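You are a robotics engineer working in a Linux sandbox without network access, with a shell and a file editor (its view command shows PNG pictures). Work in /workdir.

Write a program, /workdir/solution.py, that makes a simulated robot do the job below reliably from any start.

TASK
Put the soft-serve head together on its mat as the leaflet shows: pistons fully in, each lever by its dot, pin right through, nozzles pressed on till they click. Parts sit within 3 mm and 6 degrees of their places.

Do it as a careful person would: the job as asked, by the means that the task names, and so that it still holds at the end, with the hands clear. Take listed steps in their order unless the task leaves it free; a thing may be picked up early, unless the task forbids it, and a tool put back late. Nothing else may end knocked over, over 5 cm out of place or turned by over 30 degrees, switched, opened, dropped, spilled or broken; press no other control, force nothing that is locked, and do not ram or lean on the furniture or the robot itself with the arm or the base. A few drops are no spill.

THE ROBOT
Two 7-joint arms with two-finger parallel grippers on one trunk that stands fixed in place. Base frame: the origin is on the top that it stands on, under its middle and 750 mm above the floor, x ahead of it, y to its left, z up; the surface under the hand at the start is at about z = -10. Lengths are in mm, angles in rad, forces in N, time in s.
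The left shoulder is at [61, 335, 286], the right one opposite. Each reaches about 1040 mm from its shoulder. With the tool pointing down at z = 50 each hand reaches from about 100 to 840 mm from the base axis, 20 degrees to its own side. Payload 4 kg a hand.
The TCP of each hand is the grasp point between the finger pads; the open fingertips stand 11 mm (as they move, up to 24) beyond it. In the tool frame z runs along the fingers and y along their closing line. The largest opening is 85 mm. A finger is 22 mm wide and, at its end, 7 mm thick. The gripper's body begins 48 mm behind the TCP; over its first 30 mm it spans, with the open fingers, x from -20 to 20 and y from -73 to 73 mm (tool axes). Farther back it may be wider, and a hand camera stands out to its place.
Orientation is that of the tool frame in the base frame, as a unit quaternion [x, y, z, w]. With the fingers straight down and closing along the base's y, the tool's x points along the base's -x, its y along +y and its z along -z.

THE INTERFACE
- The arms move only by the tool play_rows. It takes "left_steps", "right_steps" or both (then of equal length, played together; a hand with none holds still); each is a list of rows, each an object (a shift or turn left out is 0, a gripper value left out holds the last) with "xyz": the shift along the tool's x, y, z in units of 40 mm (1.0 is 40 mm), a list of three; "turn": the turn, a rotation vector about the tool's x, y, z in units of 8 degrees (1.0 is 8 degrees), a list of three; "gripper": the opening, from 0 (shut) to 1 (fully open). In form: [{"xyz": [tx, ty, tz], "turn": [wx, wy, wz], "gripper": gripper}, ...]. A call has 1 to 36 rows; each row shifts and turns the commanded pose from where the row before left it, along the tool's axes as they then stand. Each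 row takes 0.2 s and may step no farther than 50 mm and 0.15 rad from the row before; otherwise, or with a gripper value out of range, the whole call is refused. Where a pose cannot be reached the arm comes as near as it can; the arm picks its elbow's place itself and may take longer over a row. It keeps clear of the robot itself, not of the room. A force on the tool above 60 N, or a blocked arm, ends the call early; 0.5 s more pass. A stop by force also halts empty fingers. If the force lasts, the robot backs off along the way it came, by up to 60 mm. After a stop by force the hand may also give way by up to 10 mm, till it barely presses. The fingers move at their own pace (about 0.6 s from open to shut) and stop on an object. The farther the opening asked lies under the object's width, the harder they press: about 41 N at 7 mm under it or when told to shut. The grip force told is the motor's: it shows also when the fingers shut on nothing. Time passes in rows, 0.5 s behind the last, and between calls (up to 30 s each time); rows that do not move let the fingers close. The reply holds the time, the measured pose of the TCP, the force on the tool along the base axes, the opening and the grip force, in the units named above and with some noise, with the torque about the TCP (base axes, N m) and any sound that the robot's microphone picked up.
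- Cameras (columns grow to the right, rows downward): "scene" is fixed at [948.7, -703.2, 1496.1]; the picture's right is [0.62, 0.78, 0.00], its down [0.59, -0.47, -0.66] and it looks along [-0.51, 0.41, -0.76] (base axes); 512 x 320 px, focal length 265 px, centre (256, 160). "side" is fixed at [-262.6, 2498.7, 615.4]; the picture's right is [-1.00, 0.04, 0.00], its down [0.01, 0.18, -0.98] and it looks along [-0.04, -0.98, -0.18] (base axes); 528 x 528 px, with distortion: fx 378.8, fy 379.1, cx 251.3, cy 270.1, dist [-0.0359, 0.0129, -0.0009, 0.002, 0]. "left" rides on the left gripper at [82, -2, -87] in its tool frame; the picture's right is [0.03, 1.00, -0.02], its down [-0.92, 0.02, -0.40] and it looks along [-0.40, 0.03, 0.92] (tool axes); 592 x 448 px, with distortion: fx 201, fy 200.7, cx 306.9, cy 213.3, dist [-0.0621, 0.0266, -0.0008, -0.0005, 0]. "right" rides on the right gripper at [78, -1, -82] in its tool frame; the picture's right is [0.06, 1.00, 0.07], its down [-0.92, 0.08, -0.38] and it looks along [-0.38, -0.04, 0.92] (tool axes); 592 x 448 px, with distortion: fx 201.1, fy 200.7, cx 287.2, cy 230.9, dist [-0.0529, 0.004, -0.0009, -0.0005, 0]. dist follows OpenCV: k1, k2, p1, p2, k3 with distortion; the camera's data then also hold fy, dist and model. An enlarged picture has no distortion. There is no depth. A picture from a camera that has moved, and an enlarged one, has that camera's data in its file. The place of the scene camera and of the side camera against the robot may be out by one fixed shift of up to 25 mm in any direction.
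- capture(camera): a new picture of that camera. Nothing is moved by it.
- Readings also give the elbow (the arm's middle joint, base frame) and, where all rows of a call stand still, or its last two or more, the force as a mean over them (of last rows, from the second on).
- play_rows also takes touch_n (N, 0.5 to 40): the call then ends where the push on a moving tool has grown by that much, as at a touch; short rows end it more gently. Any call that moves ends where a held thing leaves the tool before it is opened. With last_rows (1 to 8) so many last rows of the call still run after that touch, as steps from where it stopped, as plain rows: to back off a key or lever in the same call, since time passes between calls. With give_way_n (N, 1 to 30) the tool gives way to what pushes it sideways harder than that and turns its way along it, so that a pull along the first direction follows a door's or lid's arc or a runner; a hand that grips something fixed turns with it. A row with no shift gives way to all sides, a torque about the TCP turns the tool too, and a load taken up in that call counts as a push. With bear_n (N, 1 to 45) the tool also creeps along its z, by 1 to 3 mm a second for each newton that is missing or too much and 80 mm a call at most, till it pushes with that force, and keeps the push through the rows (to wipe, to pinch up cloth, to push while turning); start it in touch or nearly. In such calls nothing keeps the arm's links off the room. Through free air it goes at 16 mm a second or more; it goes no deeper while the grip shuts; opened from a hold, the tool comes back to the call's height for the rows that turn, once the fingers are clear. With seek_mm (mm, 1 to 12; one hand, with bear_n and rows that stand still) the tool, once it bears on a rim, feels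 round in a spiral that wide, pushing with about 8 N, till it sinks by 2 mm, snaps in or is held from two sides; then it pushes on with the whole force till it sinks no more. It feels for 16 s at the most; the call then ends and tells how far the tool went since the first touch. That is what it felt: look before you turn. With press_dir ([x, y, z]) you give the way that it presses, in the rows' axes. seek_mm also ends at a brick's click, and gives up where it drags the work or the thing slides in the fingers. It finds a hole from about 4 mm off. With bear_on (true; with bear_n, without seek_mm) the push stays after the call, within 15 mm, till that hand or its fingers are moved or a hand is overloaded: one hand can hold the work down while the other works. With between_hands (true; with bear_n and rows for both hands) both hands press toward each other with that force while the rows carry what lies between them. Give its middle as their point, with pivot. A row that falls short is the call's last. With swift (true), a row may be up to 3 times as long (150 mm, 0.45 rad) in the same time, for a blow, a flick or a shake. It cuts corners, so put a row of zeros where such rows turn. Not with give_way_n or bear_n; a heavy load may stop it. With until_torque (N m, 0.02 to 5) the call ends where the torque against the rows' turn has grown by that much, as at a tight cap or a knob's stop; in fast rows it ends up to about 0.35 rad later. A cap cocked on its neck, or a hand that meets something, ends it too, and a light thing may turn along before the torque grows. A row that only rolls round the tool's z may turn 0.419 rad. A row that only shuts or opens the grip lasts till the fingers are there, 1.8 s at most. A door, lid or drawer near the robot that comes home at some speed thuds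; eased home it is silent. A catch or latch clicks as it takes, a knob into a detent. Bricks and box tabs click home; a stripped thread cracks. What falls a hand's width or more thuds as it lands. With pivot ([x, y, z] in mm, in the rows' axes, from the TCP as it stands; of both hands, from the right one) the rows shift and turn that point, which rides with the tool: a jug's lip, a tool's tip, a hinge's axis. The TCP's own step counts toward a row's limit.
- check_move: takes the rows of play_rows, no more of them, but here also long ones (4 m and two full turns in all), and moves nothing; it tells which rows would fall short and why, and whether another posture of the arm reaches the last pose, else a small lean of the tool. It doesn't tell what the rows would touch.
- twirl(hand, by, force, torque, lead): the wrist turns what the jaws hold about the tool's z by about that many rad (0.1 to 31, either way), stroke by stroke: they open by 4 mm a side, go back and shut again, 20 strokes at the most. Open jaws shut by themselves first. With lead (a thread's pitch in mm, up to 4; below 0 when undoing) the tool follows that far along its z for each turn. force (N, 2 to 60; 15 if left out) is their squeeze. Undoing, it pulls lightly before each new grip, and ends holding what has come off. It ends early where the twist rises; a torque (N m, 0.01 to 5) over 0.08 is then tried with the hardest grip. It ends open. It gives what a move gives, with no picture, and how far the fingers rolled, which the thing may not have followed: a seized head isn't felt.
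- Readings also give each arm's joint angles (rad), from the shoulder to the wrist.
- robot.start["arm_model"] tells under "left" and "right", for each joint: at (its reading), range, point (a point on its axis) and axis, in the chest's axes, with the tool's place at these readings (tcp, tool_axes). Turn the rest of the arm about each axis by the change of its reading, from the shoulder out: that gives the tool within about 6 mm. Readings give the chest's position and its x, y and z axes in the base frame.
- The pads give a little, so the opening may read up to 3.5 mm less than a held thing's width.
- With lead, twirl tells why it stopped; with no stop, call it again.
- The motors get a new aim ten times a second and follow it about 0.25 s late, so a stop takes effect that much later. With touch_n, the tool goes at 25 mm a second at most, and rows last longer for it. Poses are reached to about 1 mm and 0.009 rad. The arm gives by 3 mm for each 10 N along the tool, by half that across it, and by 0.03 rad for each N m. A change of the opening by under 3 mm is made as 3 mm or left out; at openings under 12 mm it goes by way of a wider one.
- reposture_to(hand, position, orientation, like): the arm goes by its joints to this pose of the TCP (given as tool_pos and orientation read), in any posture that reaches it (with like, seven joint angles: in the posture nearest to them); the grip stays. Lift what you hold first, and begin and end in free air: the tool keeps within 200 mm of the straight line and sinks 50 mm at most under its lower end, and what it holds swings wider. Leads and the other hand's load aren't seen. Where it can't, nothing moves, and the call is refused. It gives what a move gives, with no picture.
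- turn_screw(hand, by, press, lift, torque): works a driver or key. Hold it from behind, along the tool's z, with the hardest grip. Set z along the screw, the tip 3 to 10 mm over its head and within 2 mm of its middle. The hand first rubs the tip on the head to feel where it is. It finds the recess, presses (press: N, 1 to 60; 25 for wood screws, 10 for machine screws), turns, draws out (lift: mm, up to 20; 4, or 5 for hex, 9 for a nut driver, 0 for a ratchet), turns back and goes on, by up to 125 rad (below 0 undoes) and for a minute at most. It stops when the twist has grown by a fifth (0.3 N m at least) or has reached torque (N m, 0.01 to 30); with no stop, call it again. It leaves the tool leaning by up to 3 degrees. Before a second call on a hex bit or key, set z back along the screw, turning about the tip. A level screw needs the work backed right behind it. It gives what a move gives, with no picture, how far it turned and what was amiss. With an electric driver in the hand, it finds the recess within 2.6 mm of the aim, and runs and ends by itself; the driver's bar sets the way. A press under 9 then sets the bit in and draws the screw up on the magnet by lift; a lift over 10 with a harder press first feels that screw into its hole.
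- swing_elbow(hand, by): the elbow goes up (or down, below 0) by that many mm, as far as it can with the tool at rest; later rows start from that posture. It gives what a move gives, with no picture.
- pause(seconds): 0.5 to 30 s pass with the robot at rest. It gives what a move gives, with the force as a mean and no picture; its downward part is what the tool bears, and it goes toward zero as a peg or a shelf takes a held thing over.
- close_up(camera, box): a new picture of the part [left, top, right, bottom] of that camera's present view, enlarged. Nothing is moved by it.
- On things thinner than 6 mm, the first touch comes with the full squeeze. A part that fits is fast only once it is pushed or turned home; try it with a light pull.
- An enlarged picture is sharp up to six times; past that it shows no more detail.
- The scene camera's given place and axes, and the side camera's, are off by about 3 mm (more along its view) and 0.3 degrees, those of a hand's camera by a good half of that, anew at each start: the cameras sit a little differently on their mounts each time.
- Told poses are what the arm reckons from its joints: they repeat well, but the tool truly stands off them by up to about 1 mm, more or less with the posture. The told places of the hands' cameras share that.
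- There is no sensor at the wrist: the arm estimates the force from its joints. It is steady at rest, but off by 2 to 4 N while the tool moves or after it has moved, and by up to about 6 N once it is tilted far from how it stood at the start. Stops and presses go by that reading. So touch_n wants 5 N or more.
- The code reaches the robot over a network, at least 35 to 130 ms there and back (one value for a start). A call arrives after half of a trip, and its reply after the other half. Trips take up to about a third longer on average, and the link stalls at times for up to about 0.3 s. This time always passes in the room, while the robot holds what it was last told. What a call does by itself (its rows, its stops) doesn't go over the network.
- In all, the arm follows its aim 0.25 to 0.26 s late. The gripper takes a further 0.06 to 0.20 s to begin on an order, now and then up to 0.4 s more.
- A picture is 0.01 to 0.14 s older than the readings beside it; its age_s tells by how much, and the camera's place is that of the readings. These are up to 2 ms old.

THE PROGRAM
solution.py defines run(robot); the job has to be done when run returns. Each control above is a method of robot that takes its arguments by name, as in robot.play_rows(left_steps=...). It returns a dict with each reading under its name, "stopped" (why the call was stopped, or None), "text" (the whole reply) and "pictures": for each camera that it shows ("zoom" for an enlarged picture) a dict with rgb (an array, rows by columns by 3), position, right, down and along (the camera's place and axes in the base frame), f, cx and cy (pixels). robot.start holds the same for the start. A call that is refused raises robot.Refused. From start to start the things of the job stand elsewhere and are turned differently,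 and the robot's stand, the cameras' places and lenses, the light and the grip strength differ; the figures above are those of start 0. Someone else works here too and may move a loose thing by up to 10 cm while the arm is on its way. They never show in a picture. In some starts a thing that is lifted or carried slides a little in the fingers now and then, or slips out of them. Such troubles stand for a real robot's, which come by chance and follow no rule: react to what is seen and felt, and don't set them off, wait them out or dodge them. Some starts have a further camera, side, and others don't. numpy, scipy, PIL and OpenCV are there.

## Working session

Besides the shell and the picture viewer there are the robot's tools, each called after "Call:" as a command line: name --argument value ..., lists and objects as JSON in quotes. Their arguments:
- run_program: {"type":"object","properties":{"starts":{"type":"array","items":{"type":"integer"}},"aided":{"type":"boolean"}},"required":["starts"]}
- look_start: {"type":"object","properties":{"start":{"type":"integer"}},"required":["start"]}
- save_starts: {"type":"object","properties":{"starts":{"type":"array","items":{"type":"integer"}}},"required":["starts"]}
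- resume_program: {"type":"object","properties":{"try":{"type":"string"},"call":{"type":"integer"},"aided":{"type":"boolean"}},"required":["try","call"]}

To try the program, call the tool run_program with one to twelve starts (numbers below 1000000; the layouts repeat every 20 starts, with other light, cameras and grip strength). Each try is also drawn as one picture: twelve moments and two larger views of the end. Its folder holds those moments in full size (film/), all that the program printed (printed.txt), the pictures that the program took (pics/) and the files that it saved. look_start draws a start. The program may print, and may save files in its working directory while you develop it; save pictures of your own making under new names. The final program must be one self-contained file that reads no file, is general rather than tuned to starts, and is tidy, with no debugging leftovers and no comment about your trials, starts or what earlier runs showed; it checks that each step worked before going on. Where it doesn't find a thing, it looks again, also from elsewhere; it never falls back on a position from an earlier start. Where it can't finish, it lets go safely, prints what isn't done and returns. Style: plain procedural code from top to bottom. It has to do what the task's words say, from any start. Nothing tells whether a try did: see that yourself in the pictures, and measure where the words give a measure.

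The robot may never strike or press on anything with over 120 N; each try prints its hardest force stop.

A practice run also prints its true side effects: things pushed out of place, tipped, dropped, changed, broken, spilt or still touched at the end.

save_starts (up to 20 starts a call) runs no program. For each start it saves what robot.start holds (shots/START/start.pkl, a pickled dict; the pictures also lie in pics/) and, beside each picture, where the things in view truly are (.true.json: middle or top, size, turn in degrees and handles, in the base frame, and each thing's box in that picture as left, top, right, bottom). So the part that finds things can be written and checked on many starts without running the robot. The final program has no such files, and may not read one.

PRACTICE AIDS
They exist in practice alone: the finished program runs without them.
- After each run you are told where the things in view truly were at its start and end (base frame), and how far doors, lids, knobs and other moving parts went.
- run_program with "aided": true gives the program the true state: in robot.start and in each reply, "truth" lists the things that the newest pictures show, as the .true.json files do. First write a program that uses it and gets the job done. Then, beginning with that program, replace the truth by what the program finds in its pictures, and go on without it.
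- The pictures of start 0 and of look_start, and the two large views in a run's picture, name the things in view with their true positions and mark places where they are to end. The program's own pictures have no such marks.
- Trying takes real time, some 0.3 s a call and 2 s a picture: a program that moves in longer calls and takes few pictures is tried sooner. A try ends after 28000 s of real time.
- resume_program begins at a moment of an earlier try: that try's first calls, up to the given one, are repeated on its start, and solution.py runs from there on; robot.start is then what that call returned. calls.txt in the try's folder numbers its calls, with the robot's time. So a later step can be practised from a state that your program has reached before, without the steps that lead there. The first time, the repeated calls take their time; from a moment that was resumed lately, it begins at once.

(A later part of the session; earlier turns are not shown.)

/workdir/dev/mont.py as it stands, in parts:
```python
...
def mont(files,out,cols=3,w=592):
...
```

```bash
cd /workdir && cat src/30_vision.py src/40_arms.py dev/xcommon.py dev/x1.py
```

```text
# ---------------------------------------------------------------- pictures

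def as_view(picture, hand=None, mount=np.eye(4), screens=()):
    """A picture with its camera's pose. Screens are (shape, pose) pairs that block the view."""
    axes = np.stack([picture["right"], picture["down"], picture["along"]], 1)
    told = frame(picture["position"], axes_along(axes[:, 2], axes[:, 0]))
    lens = np.array([[picture["f"], 0, picture["cx"] - 0.5],
                     [0, picture.get("fy", picture["f"]), picture["cy"] - 0.5], [0, 0, 1]])
    rgb = np.ascontiguousarray(picture["rgb"], np.uint8)
    if picture.get("dist") is not None:
        rgb = cv2.undistort(rgb, lens, np.array(picture["dist"], float))
    tone = cv2.GaussianBlur((rgb.astype(np.float32) / 255) ** 0.8, (0, 0), 0.9)
    slopes = [cv2.Sobel(tone, cv2.CV_32F, *order, scale=0.125) for order in ((1, 0), (0, 1))]
    return Record(rgb=rgb, slopes=slopes, lens=lens, hand=hand, told=told, pose=told @ mount,
                  screens=list(screens))


def project(view, points):
    local = apply(inverse(view.pose), points)
    return (local / np.maximum(local[..., 2:], 1.0)) @ view.lens[:2].T


def ray(view, pixels):
    pixels = np.asarray(pixels, float)
    flat = (pixels - view.lens[:2, 2]) / np.diag(view.lens)[:2]
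    return unit(np.concatenate([flat, np.ones_like(flat[..., :1])], -1)) @ view.pose[:3, :3].T


def on_level(view, pixels, height):
    """Where the rays of pixels meet a level plane."""
    eye, rays = view.pose[:3, 3], ray(view, pixels)
    return eye + rays * (height - eye[2]) / np.minimum(rays[..., 2:], -1e-3)


def in_picture(view, pixels, border=3):
    size = np.array(view.rgb.shape[1::-1])
    return ((pixels > border) & (pixels < size - 1 - border)).all(-1)


def sample(image, pixels):
    pixels = np.asarray(pixels, np.float32)
    return cv2.remap(image, pixels[..., 0], pixels[..., 1], cv2.INTER_LINEAR)


def visible(view, points, screens):
    """Indices of the points that show in the view."""
    keep = np.flatnonzero(in_picture(view, project(view, points)))
    for form, pose in list(screens) + view.screens:
        if len(keep) and form.hulls:
            keep = keep[~hides(form, pose, view.pose[:3, 3], points[keep])]
    return keep


def match_edges(view, form, pose, reach, screens=()):
    """Looks for the picture's edges within reach of those that the shape would show.

    Gives each edge point with the direction in which it was searched, how far off the
    picture's edge lies, how clear that is, and the size of a pixel there.
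    """
    eye = view.pose[:3, 3]
    points, directions, weights = outline(form, pose, eye)
    index = np.flatnonzero(weights > 0)
    index = index[visible(view, points[index], [(form, pose), *screens])]
    if len(index) < 4:
        return None
    points, directions, weights = points[index], directions[index], weights[index]
    sideways = unit(np.cross(directions, points - eye))
    pixels = project(view, points)
    tangent = unit(project(view, points + 0.1 * directions) - pixels)
    normal = tangent[:, ::-1] * [-1, 1]
    pixel_size = 0.1 / dot(project(view, points + 0.1 * sideways) - pixels, normal)
    span = max(2.0, reach / np.median(np.abs(pixel_size)))
    steps = np.arange(-int(span) - 2, int(span) + 3)
    track = pixels[:, None] + steps[:, None] * normal[:, None]
    along_u, along_v = (sample(slope, track) for slope in view.slopes)
    across = norm(along_u * normal[:, None, :1] + along_v * normal[:, None, 1:])
    askew = norm(along_u * tangent[:, None, :1] + along_v * tangent[:, None, 1:])
    before, here, after = across[:, :-2], across[:, 1:-1], across[:, 2:]
    strength = np.maximum(here - 2 * askew[:, 1:-1] - 0.003, 0) * (here >= before) * (here > after)
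    best = (np.sqrt(strength) * np.exp(-0.7 * (steps[1:-1] / span) ** 2)).argmax(1)
    at = np.arange(len(points)), best
    fine = (after[at] - before[at]) / np.maximum(4 * here[at] - 2 * (before[at] + after[at]), 1e-6)
    return Record(index=index, points=points, sideways=sideways, weights=weights,
                  off=(steps[1:-1][best] + np.clip(fine, -0.5, 0.5)) * pixel_size,
                  clarity=strength[at] / (strength[at] + 0.012), pixel=np.abs(pixel_size))


def trust(match, misses, reach):
    """Robust least-squares weights of matched edge points."""
    noise = np.maximum(0.25 * reach, 0.6 * match.pixel)
    return match.weights * match.clarity / (0.04 + match.pixel ** 2) / (1 + (misses / noise) ** 2)


def middle(form, pose):
    return apply(pose, (form.skin.min(0) + form.skin.max(0)) / 2)


def fit_pose(views, form, pose, reaches=(4, 2.5, 1.5, 1, 0.7), screens=(), level=False):
    """Moves the shape till its edges lie on those in the views; a level one only turns about z."""
    for reach in reaches:
        matches = [m for view in views if (m := match_edges(view, form, pose, reach, screens))]
        if not matches:
            break
        centre = middle(form, pose)
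        slopes = [np.c_[m.sideways, np.cross(m.points - centre, m.sideways)] for m in matches]
        tilt = 1e12 if level else 300
        step = np.zeros(6)
        for _ in range(4):
            left, right = np.diag([0.3, 0.3, 0.3, tilt, tilt, 300]), np.zeros(6)
            for m, slope in zip(matches, slopes):
                weighted = slope.T * trust(m, m.off - slope @ step, reach)
                left, right = left + weighted @ slope, right + weighted @ m.off
            step = np.linalg.solve(left, right)
        pose = shifted(turned(pose, step[3:], centre), step[:3])
    return pose


def edge_score(views, form, pose, reach=0.7, screens=()):
    """The share of the shape's edges that the views confirm."""
    found, wanted = 0.0, 5.0
    for view in views:
        if m := match_edges(view, form, pose, reach, screens):
            near = np.exp(-0.5 * (m.off / np.maximum(0.7 * reach, m.pixel)) ** 2)
            found += (m.weights * m.clarity * near).sum()
            wanted += m.weights.sum()
    return found / wanted


# ---------------------------------------------------------------- the arms' reach

HANDS = ("left", "right")
OTHER = {"left": "right", "right": "left"}
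SIDE = {"left": 1, "right": -1}
UPPER_ARM, FOREARM, WRIST_TO_TCP = 420.8, 314.4, 309.5
LINK_RADIUS = 50
FULL_GAP = 85


def shoulder(hand):
    return np.array([60, 330 * SIDE[hand], 285.8])


def joint_signs(hand):
    side = SIDE[hand]
    return np.array([-side, 1, side, 1, side, 1, side])


def forward(hand, joints):
    """The tool's pose, the elbow and the wrist at these joint angles."""
    q = joints * joint_signs(hand)
    upper = turn(q[0] * Z) @ turn(q[1] * Y)
    fore = upper @ turn(q[2] * Z) @ turn(q[3] * Y)
    tool = fore @ turn(q[4] * Z) @ turn(q[5] * Y) @ turn((q[6] + np.pi) * Z)
    elbow = shoulder(hand) + UPPER_ARM * upper[:, 2]
    wrist = elbow + FOREARM * fore[:, 2]
    return frame(wrist + WRIST_TO_TCP * tool[:, 2], tool), elbow, wrist


def postures(hand, poses):
    """Joint angles with a raised elbow for each pose, and their strain; inf is out of reach."""
    swings = np.array([0, 0.3, -0.3, 0.6, -0.6])
    count = len(poses)
    poses, swing = np.repeat(poses, len(swings), 0), np.tile(swings, count)[:, None]
    to_wrist = poses[:, :3, 3] - WRIST_TO_TCP * poses[:, :3, 2] - shoulder(hand)
    length, line = norm(to_wrist)[:, None], unit(to_wrist)
    up = unit(Z - line * line[:, 2:])
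    along = np.minimum((UPPER_ARM ** 2 - FOREARM ** 2 + length ** 2) / (2 * length), UPPER_ARM)
    out = np.cos(swing) * up + np.sin(swing) * np.cross(up, line)
    upper = along * line + np.sqrt(np.maximum(UPPER_ARM ** 2 - along ** 2, 0)) * out
    angles, chain = [], Rotation.identity(len(poses))
    for link in (upper, to_wrist - upper, poses[:, :3, 2]):
        local = chain.inv().apply(unit(link))
        pair = np.c_[np.arctan2(local[:, 1], local[:, 0]), np.arccos(np.clip(local[:, 2], -1, 1))]
        angles.append(pair)
        chain = chain * Rotation.from_euler("ZY", pair)
    local = chain.inv().apply(-poses[:, :3, 0])
    q = np.c_[np.hstack(angles), np.arctan2(local[:, 1], local[:, 0])]
    room = np.c_[q[:, 3] - 0.33, 2.45 - q[:, 3], q[:, 5] - 0.2, 1.97 - q[:, 5],
                 2.7 - np.abs(q[:, [0, 2, 4]]), 2.85 - np.abs(q[:, 6]), 1.6 - q[:, 1]]
    strain = 2 * swing[:, 0] ** 2 + (np.maximum(1 - room / 0.35, 0) ** 2).sum(1)
    strain = np.where(room.min(1) > 0, strain, np.inf).reshape(count, -1)
    best = np.arange(count), strain.argmin(1)
    return q.reshape(count, -1, 7)[best] * joint_signs(hand), strain[best]


def arm_spine(hand, tool, elbow):
    """Points along the middle of the arm, from the shoulder to the gripper's body."""
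    joints = [shoulder(hand), elbow, apply(tool, -WRIST_TO_TCP * Z), apply(tool, -170 * Z)]
    return np.vstack([np.linspace(a, b, 9) for a, b in zip(joints, joints[1:])])


def tool_axes(camera_side, lean=0.0, toward=X):
    """Fingers down with the camera to one side, then with the wrist leant toward a direction."""
    return turn(lean * unit(np.cross(Z, toward))) @ axes_along(-Z, camera_side)


# ---------------------------------------------------------------- room to move

def tool_pose(cell, hand):
    return frame(cell.reading[hand + "_tool_pos"],
                 Rotation.from_quat(cell.reading[hand + "_orientation"]).as_matrix())


def finger_gap(cell, hand):
    return cell.reading[hand + "_finger_gap"]


def gripper(cell, hand):
    """The hand's shape and pose as they are now."""
    return gripper_shape(round(finger_gap(cell, hand))), tool_pose(cell, hand)


def known(cell, but=()):
    return [t for t in cell.things if t.pose is not None and not any(t is b for b in but)]


def surroundings(cell, but=(), hand=None):
    """Points on all known things and, for a hand, on the other hand."""
    bodies = [(t.form, t.pose) for t in known(cell, but)]
    if hand:
        bodies.append(gripper(cell, OTHER[hand]))
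    return np.vstack([apply(pose, form.skin) for form, pose in bodies] + [np.zeros((0, 3))])


def clearance(cell, form, pose, points, enough):
    """The room that a shape has from the points and the table, counted up to enough."""
    room = min(enough, (form.skin @ pose[2, :3]).min() + pose[2, 3] - cell.table)
    local = apply(inverse(pose), points)
    near = ((local > form.skin.min(0) - enough) & (local < form.skin.max(0) + enough)).all(1)
    return min(room, distance_to(form, pose, points[near]).min()) if near.any() else room


def arm_clearance(cell, hand, tool, joints, other_spine=None):
    """The room that the arm's links have from the leaflet and from the other arm."""
    spine = arm_spine(hand, tool, forward(hand, joints)[1])
    room = np.inf
    if other_spine is not None:
        room = norm(spine[:, None] - other_spine).min() - 2 * LINK_RADIUS
    if cell.leaflet.pose is not None:
        sheet = apply(cell.leaflet.pose, cell.leaflet.form.skin[::3])
        room = min(room, norm(spine[:, None] - sheet).min() - LINK_RADIUS)
    return room


def spine_now(cell, hand):
    return arm_spine(hand, tool_pose(cell, hand), np.array(cell.reading[hand + "_elbow"]))


def way_clearance(cell, hand, corners, points):
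    """How much room is left over, at the tightest, on a way through these joint angles."""
    form, tool = gripper(cell, hand)
    held, other_spine = cell.held[hand], spine_now(cell, OTHER[hand])
    error = tool[:3, 3] - forward(hand, corners[0])[0][:3, 3]
    ends = np.array([tool[:3, 3], forward(hand, corners[-1])[0][:3, 3]])
    spare = np.inf
    for leg, (first, last) in enumerate(zip(corners, corners[1:])):
        swept = np.abs((last - first) * [3, 3, 3, 2, 1.5, 1.5, 0.6]).max()
        for share in np.linspace(0, 1, 3 + int(swept / 0.1))[1:]:
            joints = first + share * (last - first)
            pose = shifted(forward(hand, joints)[0], error * (1 - share) * (leg == 0))
            wanted = min(30, 3 + 0.3 * norm(ends - pose[:3, 3]).min())
            room = min(clearance(cell, form, pose, points, 31),
                       arm_clearance(cell, hand, pose, joints, other_spine))
            if held:
                room = min(room, clearance(cell, held.form, pose @ held.in_hand, points, 31))
            spare = min(spare, room - wanted)
    return spare


# ---------------------------------------------------------------- moving

def note(cell, reply):
    """Keeps a move's readings; held things go along with their hands."""
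    cell.reading = reply
    for hand, part in cell.held.items():
        if part:
            part.pose = tool_pose(cell, hand) @ part.in_hand
    return reply


def glide(cell, hand, goal, speed=120, **stops):
    """Moves the tool straight to a pose. Tells why it was stopped, if it was."""
    start = tool_pose(cell, hand)
    shift = goal[:3, 3] - start[:3, 3]
    twist = start[:3, :3].T @ turn_between(start, goal)
    count = min(36, 1 + int(max(norm(shift) / (0.2 * speed), norm(twist) / 0.1)))
    rows = [{"xyz": (shift @ start[:3, :3] @ turn(twist * i / count) / count / 40).tolist(),
             "turn": (twist / count / (8 * DEG)).tolist()} for i in range(count)]
    return note(cell, cell.robot.play_rows(**{hand + "_steps": rows}, **stops))["stopped"]


def set_gap(cell, hand, gap):
    rows = [{"gripper": float(np.clip(gap / FULL_GAP, 0, 1))}]
    note(cell, cell.robot.play_rows(**{hand + "_steps": rows}))


def force_on(cell, hand):
    return np.array(note(cell, cell.robot.pause(seconds=0.5))[hand + "_wrist_force"])


def swing_to(cell, hand, joints):
    pose = forward(hand, joints)[0]
    note(cell, cell.robot.reposture_to(
        hand=hand, position=pose[:3, 3].tolist(), like=joints.tolist(),
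        orientation=Rotation.from_matrix(pose[:3, :3]).as_quat().tolist()))


def travel(cell, hand, goal):
    """Brings the tool to a pose in free air, going over what is in the way. Tells if it did."""
    joints, strain = postures(hand, [goal])
    if np.isinf(strain[0]):
        return False
    start, end = np.array(cell.reading[hand + "_joint angles"]), joints[0]
    points = surroundings(cell, [cell.held[hand]], hand)
    lift = np.array([0, -1, 0, 0.3, 0, 0.3, 0])
    for first, last in ((0, 0), (0.12, 0), (0, 0.12), (0.12, 0.12), (0.25, 0), (0, 0.25),
                        (0.25, 0.25), (0.45, 0.45)):
        corners = [start] + [q + by * lift for q, by in ((start, first), (end, last)) if by] + [end]
        if way_clearance(cell, hand, corners, points) >= 0:
            try:
                for corner in corners[1:]:
                    swing_to(cell, hand, corner)
            except cell.robot.Refused:
                return False
            return norm(tool_pose(cell, hand)[:3, 3] - goal[:3, 3]) < 5
    return False


# ---------------------------------------------------------------- looking

def camera_in_tool(start, hand):
    tool = frame(start[hand + "_tool_pos"],
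                 Rotation.from_quat(start[hand + "_orientation"]).as_matrix())
    return inverse(tool) @ as_view(start["pictures"][hand]).told


def hand_view(cell, hand, picture):
    return as_view(picture, hand, cell.mount[hand], [gripper(cell, h) for h in HANDS])


def look(cell, hand):
    return hand_view(cell, hand, cell.robot.capture(camera=hand)["pictures"][hand])


def look_at(cell, hand, points, margin=8):
    """An enlarged view that just holds the points."""
    lens = cell.robot.start["pictures"][hand]
    size = np.array(lens["rgb"].shape[1::-1])
    local = apply(inverse(tool_pose(cell, hand) @ cell.camera[hand]), np.reshape(points, (-1, 3)))
    local = np.vstack([local + margin * step for step in (X, -X, Y, -Y)])
    flat = np.clip(local[:, :2] / np.maximum(local[:, 2:], 20), -1.5, 1.5)
    squared = dot(flat, flat)[:, None]
    k1, k2 = lens.get("dist", (0, 0))[:2]
    pixels = lens["f"] * flat * (1 + k1 * squared + k2 * squared ** 2) + [lens["cx"], lens["cy"]]
    low, high = np.clip([pixels.min(0), pixels.max(0)], 0, size)
    half = size * np.clip(((high - low) / size).max(), 0.17, 0.9) / 2
    centre = np.clip((low + high) / 2, half, size - half)
    corners = np.round(np.r_[centre - half, centre + half]).astype(int).tolist()
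    return hand_view(cell, hand, cell.robot.close_up(camera=hand, box=corners)["pictures"]["zoom"])


def viewpoint(cell, hand, axes, target, distance):
    """The tool's pose at which its camera has the target in view, clear of the fingers."""
    camera = frame(axes=axes) @ cell.camera[hand]
    return frame(target - apply(camera, distance * unit([0, -0.25, 1])), axes)


import pickle
np.set_printoptions(precision=2,suppress=True,linewidth=170)
def xcell(robot):
    cell=Record(robot=robot,reading=robot.start,things=[],held={h:None for h in HANDS},table=-10,mount={h:np.eye(4) for h in HANDS},camera={h:camera_in_tool(robot.start,h) for h in HANDS},leaflet=Record(pose=None))
    return cell
def go(cell,h,p):
    q,c=postures(h,[p]); assert np.isfinite(c[0]),q
    swing_to(cell,h,q[0])
def extra(r): return {k:v for k,v in r.items() if not k.startswith(('left_','right_','chest','text','truth','pictures','time','left joints','right joints')) and v is not None}
def run(robot):
    cell=xcell(robot);T=robot.start['truth']
    g=lambda n:[t for t in T if t['name'].endswith(n)]
    b=g('block')[0];s=b['size'][0]/166
    B=frame(b['centre'],turn(Z*b['yaw']*DEG))@frame((0,6*s,-34*s))
    F={k:placed(v,np.eye(4),s) for k,v in SHAPES.items()}
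    go(cell,'right',frame((500,-350,200),tool_axes(X)))
    go(cell,'left',frame((520,200,200),tool_axes(X)))
    goal=tool_pose(cell,'left')
    for i in range(6):
        goal=shifted(goal,[0.4,0,0] if i<3 else [0,0,0]);glide(cell,'left',goal);p=tool_pose(cell,'left');print('small',p[:3,3]-goal[:3,3],turn_between(goal,p)/DEG)
    t=g('piston')[1];ax=heading((t['yaw']+90)*DEG)
    P=frame(t['centre'],axes_along(ax,Z))@frame((0,0,-47*s))
    G=frame(apply(P,(0,0,78*s))+Z*(fingertip(21)-10),tool_axes(-ax))
    set_gap(cell,'left',45);go(cell,'left',shifted(G,70*Z))
    P=fit_pose([look_at(cell,'left',apply(P,F['piston'].skin))],F['piston'],P,level=True);print(P[:3,3])
    G=frame(apply(P,(0,0,96*s))+Z*(fingertip(21)-9),tool_axes(-P[:3,2]))
    glide(cell,'left',G);set_gap(cell,'left',0);print(finger_gap(cell,'left'),force_on(cell,'left'))
    inh=inverse(tool_pose(cell,'left'))@P
    glide(cell,'left',shifted(G,90*Z))
    pre=B@frame((0,44*s,24*s),axes_along(Y,Z))
    go(cell,'left',shifted(pre@inverse(inh),80*Z));glide(cell,'left',pre@inverse(inh))
    for i in range(2):
        P=tool_pose(cell,'left')@inh
        v=look_at(cell,'left',np.r_[apply(P,F['piston'].skin),apply(B,F['block'].skin)])
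        P1=fit_pose([v],F['piston'],P);B1=fit_pose([v],F['block'],B,level=True)
        print('P',P1[:3,3]-P[:3,3],turn_between(P,P1)/DEG,'B',B1[:3,3]-B[:3,3],turn_between(B,B1)/DEG);B=B1;inh=inverse(tool_pose(cell,'left'))@P1
        pre=B@frame((0,44*s,24*s),axes_along(Y,Z));glide(cell,'left',pre@inverse(inh))
    f0=force_on(cell,'left');S0=pre@inverse(inh)
    for d in range(8,90,8):
        glide(cell,'left',shifted(S0,-d*B[:3,1]),20);e=extra(cell.reading)
        f=force_on(cell,'left')-f0
        tr=robot.capture(camera='scene')['truth']
        print(d,(tool_pose(cell,'left')[:3,3]-S0[:3,3])@B[:3,:3],f,e,[t['centre'] for t in tr if 'block' in t['name']])
    set_gap(cell,'left',45);glide(cell,'left',shifted(tool_pose(cell,'left'),70*Z));look_at(cell,'left',apply(B,F['block'].skin),40)
```

View /workdir/start0/pics/000_scene.png

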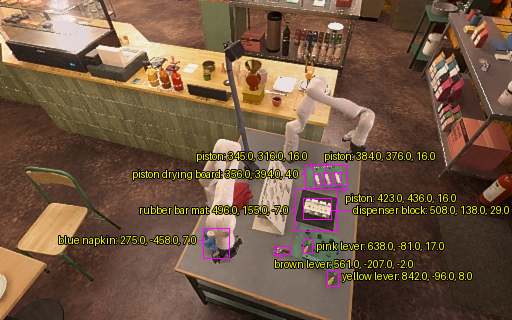

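```bash
cd /workdir && cat dev/meas.py dev/tl.py dev/mont.py dev/sh.py; ls shots shots/1 shots/1/pics runs/009_start1 runs/009_start1/pics; cat runs/009_start1/printed.txt; cat shots/1/pics/000_scene.true.json | head -60
```

```text
import sys,pickle; sys.path.insert(0,'/workdir/dev')
exec(open('/workdir/src/10_geometry.py').read());exec(open('/workdir/src/30_vision.py').read())
from mont import mont
np.set_printoptions(precision=2,suppress=True,linewidth=170)
def draw(view,items,im=None):
    if im is None: im=view.rgb[:,:,::-1].copy()
    for form,pose in items:
        P,D,W=outline(form,pose,view.pose[:3,3]);P=P[W>0];D=D[W>0];W=W[W>0]
        k=visible(view,P,items)
        for p,w in zip(project(view,P[k]),W[k]):
            cv2.circle(im,tuple(int(x) for x in np.round(p*16)),14,(255,0,255) if w>.5 else (255,128,0),-1,cv2.LINE_AA,4)
    return im
def block(p):
    L=[box((-83,83),(-p['w'],p['w']),(0,p['h']),4)]
    for s in (-1,1):
        L+=[box((s*p['a'],s*p['b']),(p['ly0'],p['ly1']),(p['h'],p['lh'])),box((s*p['c'],s*p['d']),(p['ly0'],p['ly1']),(p['h'],p['lh']))]
        L+=[circle((s*p['hx'],p['hy'],p['h']),Z,p['hr'])]
        for k,n in (('a',-1),('b',1),('c',-1),('d',1)): L+=[circle((s*p[k],p['py'],p['pz']),s*n*X,p['pr'])]
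    for s in (-1,0,1):
        x=s*p['pitch']
        L+=[circle((x,p['dy'],p['dz']),Z,p['dr']),circle((x,p['w'],p['bz']),Y,p['br']),circle((x,-p['w']-p['sl'],p['sz']),-Y,p['so'])]
        L+=[placed(lathe([(0,p['sr']),(p['sc'],p['sr']),(p['sl'],p['se'])]),frame((x,-p['w'],p['sz']),axes_along(-Y,X)))]
    return join(L)
PB=dict(w=35,h=48,a=6.5,b=45.5,c=58.5,d=75,ly0=17,ly1=35,lh=68,hx=26,hy=-13,hr=5.3,py=27,pz=59,pr=3.8,pitch=52,dy=-11,dz=48.1,dr=7.5,bz=24,br=11.6,sl=14,sz=24,so=6.5,sr=10.8,sc=11.5,se=8.8)
def bundle(objs,mounts,s,fit_mount=False,fit_scale=False,reaches=(3,2,1.5,1,0.7,0.5,0.5),prior=30,slack=True):
    """objs: list of dict(views,make,p,pose); params shared by identity of p"""
    for reach in reaches:
        n=0;pi={};vi={}
        for o in objs:
            o['i']=n;n+=6
            if id(o['p']) not in pi: pi[id(o['p'])]=n;n+=len(o['p'])
        mi={'left':n,'right':n+6};si=n+12;n+=13
        for o in objs:
            for v in o['views']: vi[id(v)]=n;n+=3
        D=np.full(n,float(prior));D[si+1:]=600 if slack else 1e9
        for h in mi: D[mi[h]:mi[h]+6]=[10,10,10,3e6,3e6,3e6] if fit_mount else 1e14
        D[si]=1 if fit_scale else 1e16
        Js=[];Ms=[]
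        for o in objs:
            D[o['i']:o['i']+6]=[.3,.3,o.get('zp',.3),1e12 if o.get('level') else 100,1e12 if o.get('level') else 100,100]
            f=placed(o['make'](o['p']),np.eye(4),s);o['form']=f
            fs=[placed(o['make']({**o['p'],k:o['p'][k]+1e-5}),np.eye(4),s) for k in o['p']]
            for v in o['views']:
                v.slack=getattr(v,'slack',np.zeros(3))
                v.pose=shifted(v.told@mounts[v.hand],v.slack);eye=v.pose[:3,3]
                m=match_edges(v,f,o['pose'],reach,o.get('screens',()))
                if m is None: continue
                J=np.zeros((len(m.off),n));c=o['pose'][:3,3]
                J[:,o['i']:o['i']+6]=np.c_[m.sideways,np.cross(m.points-c,m.sideways)]
                for k,g in enumerate(fs):
                    P=outline(g,o['pose'],eye)[0]
                    J[:,pi[id(o['p'])]+k]=np.clip(dot(P[m.index]-m.points,m.sideways)/1e-5,-5,5)
                A=v.pose[:3,:3]
                J[:,mi[v.hand]:mi[v.hand]+6]=-np.c_[m.sideways@A,np.cross(m.points-eye,m.sideways)@A]
                J[:,si]=dot(m.sideways,m.points-c);J[:,vi[id(v)]:vi[id(v)]+3]=-m.sideways
                Js.append(J);Ms.append(m)
        x=np.zeros(n);x0=np.zeros(n)
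        for o in objs:
            for v in o['views']: x0[vi[id(v)]:vi[id(v)]+3]=-v.slack
        for _ in range(5):
            A=np.diag(D);b=D*x0
            for J,m in zip(Js,Ms):
                w=J.T*trust(m,m.off-J@x,reach);A=A+w@J;b=b+w@m.off
            x=np.linalg.solve(A,b)
        done=set()
        for o in objs:
            d=x[o['i']:o['i']+6];o['pose']=shifted(turned(o['pose'],d[3:],o['pose'][:3,3]),d[:3])
            if id(o['p']) not in done:
                done.add(id(o['p']))
                for k,key in enumerate(o['p']): o['p'][key]+=x[pi[id(o['p'])]+k]
            for v in o['views']: v.slack=v.slack+x[vi[id(v)]:vi[id(v)]+3]
        for h in mi: d=x[mi[h]:mi[h]+6];mounts[h]=mounts[h]@frame(d[:3],turn(d[3:]))
        s*=1+x[si]
    return s
def pp(p): print(' '.join(f'{k}={v:.2f}' for k,v in p.items()))
def V(z): return as_view(z,z['hand'])
if __name__=='__main__':
  res={}
  for f,B,yaw,s in (('blk1',(551,-119,6),1,155/166),('g1',(551,-119,6),1,155/166),('g18',(628,-124,0),0,177/166)):
    d=pickle.load(open(f'dev/{f}.pkl','rb'));mounts={'left':np.eye(4),'right':np.eye(4)}
    o=dict(views=[V(z) for z in d['block']],make=block,p=dict(PB),pose=frame(B,turn(Z*yaw*DEG))@frame((0,7*s,0)),level=True)
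    s=bundle([o],mounts,s,True,True,(5,4,3,2),1e9,False)
    s=bundle([o],mounts,s,True,True,(2,1.5,1,.7,.5,.5))
    print(f,s*166,o['pose'][:3,3]);pp(o['p'])
    for h in mounts: print(h,mounts[h][:3,3],Rotation.from_matrix(mounts[h][:3,:3]).as_rotvec()/DEG)
    print(np.array([v.slack for v in o['views']]).T, edge_score(o['views'],o['form'],o['pose']))
    res[f]=(s,mounts,o['pose'])
  pickle.dump(res,open('dev/cal.pkl','wb'))
  mont([draw(v,[(o['form'],o['pose'])]) for v in o['views'][:6]],'v/a.png')
import json,glob,pickle,os,sys
def truth(s):
    T={}
    for f in glob.glob(f'/workdir/shots/{s}/pics/*.true.json'):
        for t in json.load(open(f))['things']:
            T[(t['name'],tuple(t['centre']))]=t
    return [T[k] for k in sorted(T)]
if __name__=='__main__':
  for s in sorted(int(x) for x in os.listdir('shots')):
    if not os.path.exists(f'shots/{s}/start.pkl'): continue
    T=truth(s)
    f=lambda t:'(%d,%d,%d y%d t%d)'%(*t['centre'],t['yaw'],t['tilt'])
    g=lambda n:' '.join(f(t) for t in T if t['name'].endswith(n))
    b=[t for t in T if 'block' in t['name']][0]
    print(s,'L',b['size'][0],'B',g('block'),'lf',g('leaflet'),'pin',g('pin'),'\n   lev',g('lever'),'st',g('stopper'),'\n   pi',g('piston'),'nz',g('nozzle'))
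import sys,cv2,numpy as np,glob,os
def mont(files,out,cols=3,w=592):
    ims=[]
    for f in files:
        im=cv2.imread(f) if isinstance(f,str) else f
        h=int(w*448/592); s=min(w/im.shape[1],h/im.shape[0])
        t=cv2.resize(im,None,fx=s,fy=s,interpolation=cv2.INTER_AREA)[:h,:w]
        im=np.zeros((h,w,3),np.uint8); im[:t.shape[0],:t.shape[1]]=t
        if isinstance(f,str): cv2.putText(im,'/'.join(f.split('/')[-3::2])[:-4],(5,15),0,0.45,(0,255,255),1)
        ims.append(im)
    while len(ims)%cols: ims.append(ims[0]*0)
    cv2.imwrite(out,np.vstack([np.hstack(ims[i:i+cols]) for i in range(0,len(ims),cols)]))
if __name__=='__main__':
    mont(sys.argv[4:],sys.argv[1],int(sys.argv[2]),int(sys.argv[3]))
import pickle,sys,cv2
sys.path.insert(0,'/workdir/dev')
from mont import mont
d=pickle.load(open(sys.argv[1],'rb'))
ims=[]
for k in sys.argv[4:]:
    for i,z in enumerate(d[k]):
        im=z['rgb'][:,:,::-1].copy();cv2.putText(im,f'{k} {i}',(5,15),0,0.5,(0,255,255),1);ims.append(im)
mont(ims,'/workdir/v/a.png',int(sys.argv[2]),int(sys.argv[3]))
runs/009_start1:
calls.txt
film
film.png
pics
printed.txt
solution.py

runs/009_start1/pics:
000_left.json
000_left.png
000_right.json
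000_right.png
000_scene.json
000_scene.png
000_side.json
000_side.png
014_zoom.json
014_zoom.png
023_zoom.json
023_zoom.png
025_zoom.json
025_zoom.png
031_scene.json
031_scene.png
034_scene.json
034_scene.png
037_scene.json
037_scene.png
040_scene.json
040_scene.png
043_scene.json
043_scene.png
046_scene.json
046_scene.png
049_scene.json
049_scene.png
052_scene.json
052_scene.png
055_scene.json
055_scene.png
058_scene.json
058_scene.png
061_scene.json
061_scene.png
064_zoom.json
064_zoom.png

shots:
0
1
10
1001
11
12
13
14
15
16
18
19
2
20
21
22
23
3
37
4
41
5
54321
57
6
7
8
9
999997

shots/1:
pics
start.pkl

shots/1/pics:
000_left.json
000_left.png
000_left.true.json
000_right.json
000_right.png
000_right.true.json
000_scene.json
000_scene.png
000_scene.true.json
000_side.json
000_side.png
000_side.true.json
small [ 0.4 -0.9  0.4] [0. 0. 0.]
small [-0.2  0.5  0. ] [0. 0. 0.]
small [ 0.1 -0.2  0. ] [0. 0. 0.]
small [ 0.  -0.1 -0.1] [0. 0. 0.]
small [ 0.  -0.1  0. ] [0. 0. 0.]
small [ 0.  -0.1  0. ] [0. 0. 0.]
[556.29 232.49  25.  ]
20.0 [-0.2  3.  -2.3]
P [0. 0. 0.] [0. 0. 0.] B [0. 0. 0.] [0. 0. 0.]
P [0. 0. 0.] [0. 0. 0.] B [0. 0. 0.] [0. 0. 0.]
8 [-0.01 -7.68  0.14] [0.4 1.  0. ] {} [[551.0, -119.0, 38.0]]
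16 [  0.34 -16.49   0.24] [1.  1.6 0.7] {} [[551.0, -119.0, 38.0]]
24 [  0.01 -23.58  -0.16] [0.9 0.9 0.2] {} [[551.0, -119.0, 38.0]]
32 [ -0.34 -32.38   0.04] [ 1.   1.6 -1.8] {} [[551.0, -119.0, 38.0]]
40 [ -0.47 -39.78   0.44] [ 2.   1.9 -1.5] {} [[551.0, -119.0, 38.0]]
48 [  0.59 -47.9   -0.66] [ 1.5  2.5 -2. ] {} [[551.0, -119.0, 38.0]]
56 [  0.15 -55.79   0.54] [ 2.2  2.3 -1.4] {} [[551.0, -119.0, 38.0]]
64 [ -0.1  -64.19  -0.06] [ 2.   2.1 -1.9] {} [[551.0, -119.0, 38.0]]
72 [  0.93 -68.7   -0.36] [0.5 7.  0.5] {} [[551.0, -119.0, 38.0]]
80 [  0.77 -77.5   -0.46] [0.7 9.5 1.1] {} [[552.0, -128.0, 38.0]]
88 [  0.27 -89.    -0.56] [2.6 6.5 2. ] {} [[551.0, -139.0, 38.0]]
{"time_s": 0.0, "things": [{"name": "piston", "centre": [608.0, 169.0, 25.0], "size": [20.0, 20.0, 88.0], "yaw": 161.0, "tilt": 90, "foot_top_z": [13.0, 37.0], "box": [290, 194, 304, 202]}, {"name": "piston", "centre": [542.0, 191.0, 25.0], "size": [20.0, 20.0, 88.0], "yaw": 161.0, "tilt": 90, "foot_top_z": [13.0, 37.0], "box": [284, 187, 297, 195]}, {"name": "piston", "centre": [476.0, 213.0, 25.0], "size": [20.0, 20.0, 88.0], "yaw": 161.0, "tilt": 90, "foot_top_z": [13.0, 37.0], "box": [278, 181, 291, 188]}, {"name": "pivot pin", "centre": [573.0, 286.0, 25.0], "size": [15.0, 15.0, 158.0], "yaw": -109.0, "tilt": 90, "foot_top_z": [16.0, 34.0]}, {"name": "brown lever", "centre": [445.0, -389.0, 14.0], "size": [16.0, 35.0, 85.0], "yaw": -14.0, "tilt": 99, "foot_top_z": [-1.0, 28.0], "box": [206, 236, 215, 249]}, {"name": "yellow lever", "centre": [645.0, -474.0, 16.0], "size": [16.0, 35.0, 85.0], "yaw": -118.0, "tilt": 90, "foot_top_z": [7.0, 26.0], "box": [219, 268, 227, 286]}, {"name": "pink lever", "centre": [578.0, -493.0, 57.0], "size": [16.0, 35.0, 85.0], "yaw": 147.0, "tilt": 0, "foot_top_z":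 [14.0, 99.0], "box": [207, 260, 215, 273]}, {"name": "air bleed stopper", "centre": [471.0, -455.0, 25.0], "size": [15.0, 15.0, 33.0], "yaw": 33.0, "tilt": 0, "foot_top_z": [9.0, 42.0]}, {"name": "air bleed stopper", "centre": [591.0, -421.0, 25.0], "size": [15.0, 15.0, 33.0], "yaw": -22.0, "tilt": 0, "foot_top_z": [9.0, 42.0]}, {"name": "star nozzle", "centre": [652.0, -351.0, 26.0], "size": [28.0, 28.0, 21.0], "yaw": -99.0, "tilt": 90, "foot_top_z": [9.0, 43.0], "box": [240, 256, 247, 263]}, {"name": "star nozzle", "centre": [586.0, -340.0, 26.0], "size": [28.0, 28.0, 21.0], "yaw": 167.0, "tilt": 90, "foot_top_z": [9.0, 43.0]}, {"name": "star nozzle", "centre": [513.0, -325.0, 26.0], "size": [28.0, 28.0, 21.0], "yaw": 79.0, "tilt": 90, "foot_top_z": [9.0, 43.0]}, {"name": "lever drying board", "centre": [570.0, -399.0, 18.0], "size": [205.0, 242.0, 37.0], "yaw": 77.0, "tilt": 0, "foot_top_z": [0.0, 37.0], "box": [195, 233, 255, 289]}, {"name": "soft-serve head leaflet", "centre": [267.0, -54.0, 132.0], "size": [420.0, 193.0, 265.0], "yaw": 99.0, "tilt": 0, "foot_top_z": [0.0, 265.0], "box": [196, 140, 262, 222]}, {"name": "piston drying board", "centre": [552.0, 222.0, 13.0], "size": [186.0, 242.0, 27.0], "yaw": 71.0, "tilt": 0, "foot_top_z": [0.0, 27.0], "box": [272, 175, 318, 209]}, {"name": "dispenser block", "centre": [551.0, -119.0, 38.0], "size": [155.0, 63.0, 78.0], "yaw": 1.0, "tilt": 90, "foot_top_z": [6.0, 70.0], "box": [245, 206, 274, 233]}]}
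```

```bash
cd /workdir && python -c "
import pickle
d=pickle.load(open('dev/g1.pkl','rb'));print({k:len(v) for k,v in d.items()})
d=pickle.load(open('dev/g18.pkl','rb'));print({k:len(v) for k,v in d.items()})
"; python dev/tl.py
```

```text
{'truth': 16, 'lboard': 4, 'brown lever': 4, 'yellow lever': 4, 'pink lever': 4, 'air bleed stopper0': 4, 'star nozzle1': 4, 'star nozzle2': 4, 'block': 10, 'pboard': 3, 'piston': 3, 'pin': 3, 'grip': 5, 'own': 4}
{'truth': 16, 'lboard': 4, 'brown lever': 4, 'yellow lever': 4, 'pink lever': 4, 'air bleed stopper0': 4, 'star nozzle1': 4, 'star nozzle2': 4, 'block': 8, 'pboard': 4, 'piston': 4, 'pin': 4, 'grip': 5, 'own': 4}
0 L 159.0 B (508,138,29 y34 t90) lf  pin (297,431,16 y-33 t90) 
   lev (561,-207,-2 y-57 t90) (638,-81,17 y17 t94) (842,-96,8 y9 t94) st (713,-128,17 y-39 t0) (771,23,17 y-102 t0) 
   pi (345,316,16 y-123 t90) (384,376,16 y-123 t90) (423,436,16 y57 t90) nz (575,-16,18 y-90 t90) (639,17,18 y-25 t90) (703,49,18 y27 t90)
1 L 155.0 B (551,-119,38 y1 t90) lf (267,-54,132 y99 t0) pin (573,286,25 y-109 t90) 
   lev (445,-389,14 y-14 t99) (578,-493,57 y147 t0) (645,-474,16 y-118 t90) st (471,-455,25 y33 t0) (591,-421,25 y-22 t0) 
   pi (476,213,25 y161 t90) (542,191,25 y161 t90) (608,169,25 y161 t90) nz (513,-325,26 y79 t90) (586,-340,26 y167 t90) (652,-351,26 y-99 t90)
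2 L 178.0 B (609,128,40 y-7 t90) lf (347,276,131 y76 t0) pin (694,485,27 y-99 t90) 
   lev (496,-116,17 y-165 t90) (604,-142,62 y-6 t0) (585,-168,29 y-104 t94) st (587,-246,28 y-60 t0) (683,-243,28 y-42 t0) 
   pi (598,383,27 y-9 t90) (677,371,27 y-9 t90) (757,359,27 y-9 t90) nz (536,-55,29 y76 t90) (616,-64,29 y-6 t90) (696,-73,29 y71 t90)
3 L 170.0 B (591,168,35 y-3 t90) lf (312,195,127 y84 t0) pin (680,559,22 y-115 t90) 
   lev (492,-128,13 y53 t90) (620,-91,55 y-13 t0) (696,-218,10 y30 t90) st (480,-200,12 y-67 t0) (745,-196,12 y-76 t0) 
   pi (566,491,22 y155 t90) (635,459,22 y155 t90) (705,426,22 y155 t90) nz (559,0,24 y-73 t90) (633,-17,24 y-13 t90) (708,-33,24 y-89 t90)
4 L 170.0 B (604,105,33 y-10 t90) lf (331,141,125 y76 t0) pin (722,469,20 y-97 t90) 
   lev (523,-204,10 y-60 t90) (592,-179,21 y-2 t94) (679,-238,10 y88 t90) st (502,-104,20 y-179 t0) (561,-232,22 y38 t0) 
   pi (635,368,20 y173 t90) (710,359,20 y-7 t90) (786,341,20 y175 t90) nz (562,-74,21 y-20 t90) (636,-94,21 y-21 t90) (715,-106,21 y78 t90)
5 L 166.0 B (566,-40,37 y9 t90) lf (303,-109,130 y110 t0) pin (563,350,24 y-105 t90) 
   lev (548,-286,26 y129 t94) (599,-301,15 y-148 t90) (735,-403,5 y-51 t90) st (540,-416,25 y160 t0) (766,-256,15 y-73 t0) 
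   pi (464,265,24 y165 t90) (535,246,24 y-15 t90) (609,226,24 y165 t90) nz (536,-239,26 y-43 t90) (609,-222,26 y-62 t90) (682,-205,26 y-79 t90)
6 L 155.0 B (570,-64,35 y6 t90) lf (289,-34,129 y98 t0) pin (553,333,22 y-94 t90) 
   lev (576,-368,23 y128 t94) (628,-329,52 y6 t0) (756,-303,10 y-174 t97) st (524,-427,22 y26 t0) (722,-421,13 y-156 t0) 
   pi (478,238,22 y176 t90) (548,233,22 y176 t90) (618,229,22 y176 t90) nz (549,-267,23 y-98 t90) (619,-261,23 y-51 t90) (690,-253,23 y-163 t90)
7 L 166.0 B (500,-180,39 y-6 t90) lf (240,-63,131 y74 t0) pin (563,148,25 y81 t90) 
   lev (349,-508,13 y78 t99) (546,-519,27 y59 t94) (569,-618,6 y83 t90) st (437,-548,16 y-36 t0) (640,-530,16 y179 t0) 
   pi (472,55,25 y-9 t90) (546,43,25 y-9 t90) (620,31,25 y-9 t90) nz (453,-353,27 y-87 t90) (524,-379,27 y-103 t90) (594,-406,27 y-20 t90)
8 L 162.0 B (482,-49,36 y10 t90) lf  pin (398,352,23 y-76 t90) 
   lev (460,-367,14 y100 t90) (612,-368,57 y-155 t0) (700,-312,11 y-125 t99) st (530,-357,24 y167 t0) (692,-376,14 y148 t0) 
   pi (354,232,23 y-166 t90) (425,250,23 y-166 t90) (495,268,23 y14 t90) nz (465,-262,25 y21 t90) (533,-235,25 y21 t90) (602,-208,25 y21 t90)
9 L 172.0 B (553,-97,36 y3 t90) lf (273,-111,127 y97 t0) pin (614,312,22 y-109 t90) 
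   lev (567,-395,13 y-154 t90) (624,-358,13 y28 t90) (713,-403,24 y-157 t94) st (502,-429,23 y160 t0) (644,-338,13 y-150 t90) 
   pi (506,233,22 y161 t90) (579,207,22 y161 t90) (652,182,22 y161 t90) nz (503,-317,24 y2 t90) (579,-303,24 y10 t90) (655,-289,24 y10 t90)
10 L 167.0 B (631,-58,39 y6 t90) lf (364,-157,131 y103 t0) pin (602,324,26 y-95 t90) 
   lev (583,-403,17 y-143 t90) (652,-379,43 y105 t28) (757,-433,17 y-95 t90) st (608,-359,26 y-169 t0) (787,-384,26 y122 t0) 
   pi (518,222,26 y-5 t90) (595,217,26 y175 t90) (670,210,26 y175 t90) nz (644,-262,27 y54 t90) (712,-290,27 y-23 t90) (782,-319,27 y-91 t90)
11 L 161.0 B (640,-57,35 y8 t90) lf (370,-100,128 y92 t0) pin (686,343,22 y-126 t90) 
   lev (684,-492,3 y-49 t90) (691,-377,13 y-41 t90) (788,-336,13 y129 t90) st (628,-428,22 y-36 t0) (830,-343,22 y-90 t0) 
   pi (568,302,22 y144 t90) (627,259,22 y144 t90) (686,216,22 y144 t90) nz (589,-325,24 y39 t90) (646,-281,23 y-53 t90) (705,-238,24 y37 t90)
12 L 170.0 B (553,-138,36 y-2 t90) lf (283,-121,127 y84 t0) pin (578,229,22 y-94 t90) 
   lev (450,-436,10 y6 t99) (552,-448,13 y95 t90) (670,-490,13 y174 t90) st (664,-453,23 y-147 t0) (707,-404,23 y131 t0) 
   pi (493,124,22 y-3 t90) (570,118,22 y-4 t90) (646,112,22 y-4 t90) nz (518,-315,24 y-107 t90) (588,-329,24 y-5 t90) (665,-336,24 y-58 t90)
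13 L 155.0 B (654,-34,35 y10 t90) lf (377,-83,130 y101 t0) pin (601,315,23 y-79 t90) 
   lev (711,-350,55 y35 t0) (717,-324,24 y-92 t94) (782,-390,15 y-79 t94) st (650,-350,24 y52 t0) (701,-279,24 y-172 t0) 
   pi (553,203,23 y-169 t90) (621,216,23 y11 t90) (691,230,23 y-169 t90) nz (648,-225,24 y-170 t90) (717,-213,25 y10 t90) (787,-201,24 y-166 t90)
14 L 154.0 B (498,147,28 y32 t90) lf  pin (282,434,16 y-50 t90) 
   lev (602,-152,7 y47 t82) (651,-109,17 y-45 t94) (790,1,4 y-133 t97) st (668,-117,16 y-119 t0) (760,-38,16 y-151 t0) 
   pi (294,313,16 y-140 t90) (347,358,15 y-140 t90) (401,403,15 y-140 t90) nz (564,-56,17 y133 t90) (608,-7,17 y-125 t90) (655,43,17 y47 t90)
15 L 163.0 B (513,100,36 y-11 t90) lf (233,137,129 y77 t0) pin (586,477,23 y-98 t90) 
   lev (501,-299,4 y-144 t90) (484,-110,24 y-172 t94) (591,-232,14 y-161 t90) st (455,-178,23 y20 t0) (655,-219,13 y-149 t0) 
   pi (499,383,22 y172 t90) (572,373,23 y172 t90) (645,362,22 y172 t90) nz (433,-67,24 y-9 t90) (506,-79,24 y-60 t90) (579,-91,24 y-9 t90)
16 L 163.0 B (592,154,30 y-6 t90) lf  pin (587,529,17 y-63 t90) 
   lev (492,-127,8 y62 t90) (615,-99,49 y-10 t0) (714,-180,8 y-89 t90) st (570,-208,8 y24 t0) (665,-74,18 y-95 t0) 
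   pi (572,403,17 y-153 t90) (637,436,17 y-153 t90) (703,470,17 y-153 t90) nz (558,-15,19 y-12 t90) (632,-28,19 y75 t90) (704,-41,19 y71 t90)
18 L 177.0 B (628,-124,36 y0 t90) lf (353,-172,127 y88 t0) pin (624,257,23 y-66 t90) 
   lev (625,-378,13 y-10 t90) (707,-386,27 y142 t85) (801,-439,10 y166 t98) st (532,-420,23 y47 t0) (719,-461,23 y166 t0) 
   pi (600,121,22 y-156 t90) (672,154,22 y-156 t90) (745,187,22 y-156 t90) nz (598,-305,24 y-14 t90) (675,-325,24 y-15 t90) (755,-343,24 y-73 t90)
19 L 168.0 B (643,-112,32 y3 t90) lf (373,-111,124 y89 t0) pin (648,245,19 y-99 t90) 
   lev (567,-377,9 y-7 t89) (646,-400,9 y-7 t90) (777,-506,6 y99 t99) st (617,-414,19 y140 t0) (786,-399,19 y-14 t0) 
   pi (557,149,18 y171 t90) (632,137,18 y171 t90) (707,124,18 y171 t90) nz (617,-310,20 y-71 t90) (692,-319,20 y82 t90) (768,-327,20 y-113 t90)
20 L 159.0 B (508,138,29 y34 t90) lf  pin (297,431,16 y-33 t90) 
   lev (652,-202,-2 y-75 t90) (659,-82,18 y-37 t69) (833,-146,-2 y143 t90) st (713,-128,17 y-39 t0) (771,23,17 y-102 t0) 
   pi (345,316,16 y-123 t90) (384,376,16 y-123 t90) (423,436,16 y57 t90) nz (575,-16,18 y-90 t90) (639,16,18 y27 t90) (703,49,18 y27 t90)
21 L 155.0 B (551,-119,38 y1 t90) lf (267,-54,132 y99 t0) pin (573,286,25 y-109 t90) 
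   lev (446,-388,14 y-14 t99) (578,-493,57 y147 t0) (645,-475,16 y-118 t90) st (471,-455,25 y33 t0) (591,-421,25 y-22 t0) 
   pi (476,213,25 y161 t90) (542,191,25 y161 t90) (608,169,25 y161 t90) nz (513,-325,26 y79 t90) (586,-340,26 y167 t90) (652,-351,26 y-99 t90)
22 L 178.0 B (609,128,40 y-7 t90) lf (347,276,131 y76 t0) pin (694,485,27 y-99 t90) 
   lev (496,-116,18 y-95 t88) (603,-142,62 y-7 t0) (580,-168,29 y-164 t94) st (587,-246,28 y-60 t0) (683,-243,28 y-42 t0) 
   pi (598,383,27 y-9 t90) (677,371,27 y-9 t90) (757,359,27 y-9 t90) nz (536,-55,29 y76 t90) (616,-64,29 y-6 t90) (696,-73,29 y71 t90)
23 L 170.0 B (591,168,35 y-3 t90) lf (312,195,127 y84 t0) pin (680,559,22 y-115 t90) 
   lev (492,-128,13 y53 t90) (620,-91,55 y-13 t0) (698,-217,10 y49 t83) st (480,-200,12 y-67 t0) (745,-196,12 y-76 t0) 
   pi (566,491,22 y155 t90) (635,459,22 y155 t90) (705,426,22 y155 t90) nz (559,0,24 y-73 t90) (633,-17,24 y-13 t90) (708,-33,24 y-89 t90)
37 L 160.0 B (630,116,36 y-9 t90) lf (346,101,130 y77 t0) pin (699,490,23 y-106 t90) 
   lev (440,-116,5 y81 t90) (638,-136,15 y37 t90) (766,-158,7 y-20 t95) st (612,-255,14 y127 t0) (831,-226,4 y-127 t69) 
   pi (603,410,23 y164 t90) (672,390,23 y164 t90) (741,371,23 y164 t90) nz (558,-60,25 y124 t90) (630,-70,25 y3 t90) (702,-79,25 y-7 t90)
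41 L 155.0 B (551,-119,38 y1 t90) lf (267,-54,132 y99 t0) pin (573,286,25 y-109 t90) 
   lev (448,-390,14 y-13 t99) (578,-493,57 y147 t0) (645,-476,16 y-118 t90) st (471,-455,25 y33 t0) (591,-421,25 y-22 t0) 
   pi (476,213,25 y161 t90) (542,191,25 y161 t90) (608,169,25 y161 t90) nz (513,-325,26 y79 t90) (586,-340,26 y167 t90) (652,-351,26 y-99 t90)
57 L 160.0 B (630,116,36 y-9 t90) lf (346,101,130 y77 t0) pin (699,490,23 y-106 t90) 
   lev (452,-126,5 y111 t90) (638,-136,15 y40 t90) (722,-151,25 y141 t94) st (612,-255,14 y127 t0) (751,-186,14 y-164 t0) 
   pi (603,410,23 y164 t90) (672,390,23 y164 t90) (741,371,23 y164 t90) nz (558,-60,25 y124 t90) (630,-70,25 y3 t90) (702,-79,25 y-7 t90)
1001 L 155.0 B (551,-119,38 y1 t90) lf (267,-54,132 y99 t0) pin (573,286,25 y-109 t90) 
   lev (443,-388,14 y-13 t99) (578,-493,57 y147 t0) (645,-475,16 y-118 t90) st (471,-455,25 y33 t0) (591,-421,25 y-22 t0) 
   pi (476,213,25 y161 t90) (542,191,25 y161 t90) (608,169,25 y161 t90) nz (513,-325,26 y79 t90) (586,-340,26 y167 t90) (652,-351,26 y-99 t90)
54321 L 155.0 B (551,-119,38 y1 t90) lf (267,-54,132 y99 t0) pin (573,286,25 y-109 t90) 
   lev (438,-387,13 y-13 t98) (578,-493,57 y147 t0) (645,-475,16 y-118 t90) st (471,-455,25 y33 t0) (591,-421,25 y-22 t0) 
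   pi (476,213,25 y161 t90) (542,191,25 y161 t90) (608,169,25 y161 t90) nz (513,-325,26 y79 t90) (586,-340,26 y167 t90) (652,-351,26 y-99 t90)
999997 L 160.0 B (630,116,36 y-9 t90) lf (346,101,130 y77 t0) pin (699,490,23 y-106 t90) 
   lev (442,-113,5 y52 t90) (638,-136,15 y37 t90) (733,-186,14 y-7 t90) st (612,-255,14 y127 t0) (751,-186,14 y-164 t0) 
   pi (603,410,23 y164 t90) (672,390,23 y164 t90) (741,371,23 y164 t90) nz (558,-60,25 y124 t90) (630,-70,25 y3 t90) (702,-79,25 y-7 t90)
```

```bash
cd /workdir && python - <<'E'
import pickle,sys,cv2
sys.path.insert(0,'dev')
from mont import mont
d=pickle.load(open('dev/g1.pkl','rb'))
ims=[]
for k in d:
    try:
        z=d[k][0]; im=z['rgb'][:,:,::-1].copy();cv2.putText(im,k,(5,15),0,0.6,(0,255,255),1);ims.append(im)
    except Exception as e: print(k,e)
mont(ims,'v/a.png',4,400)
E
```

```text
truth 'rgb'
```

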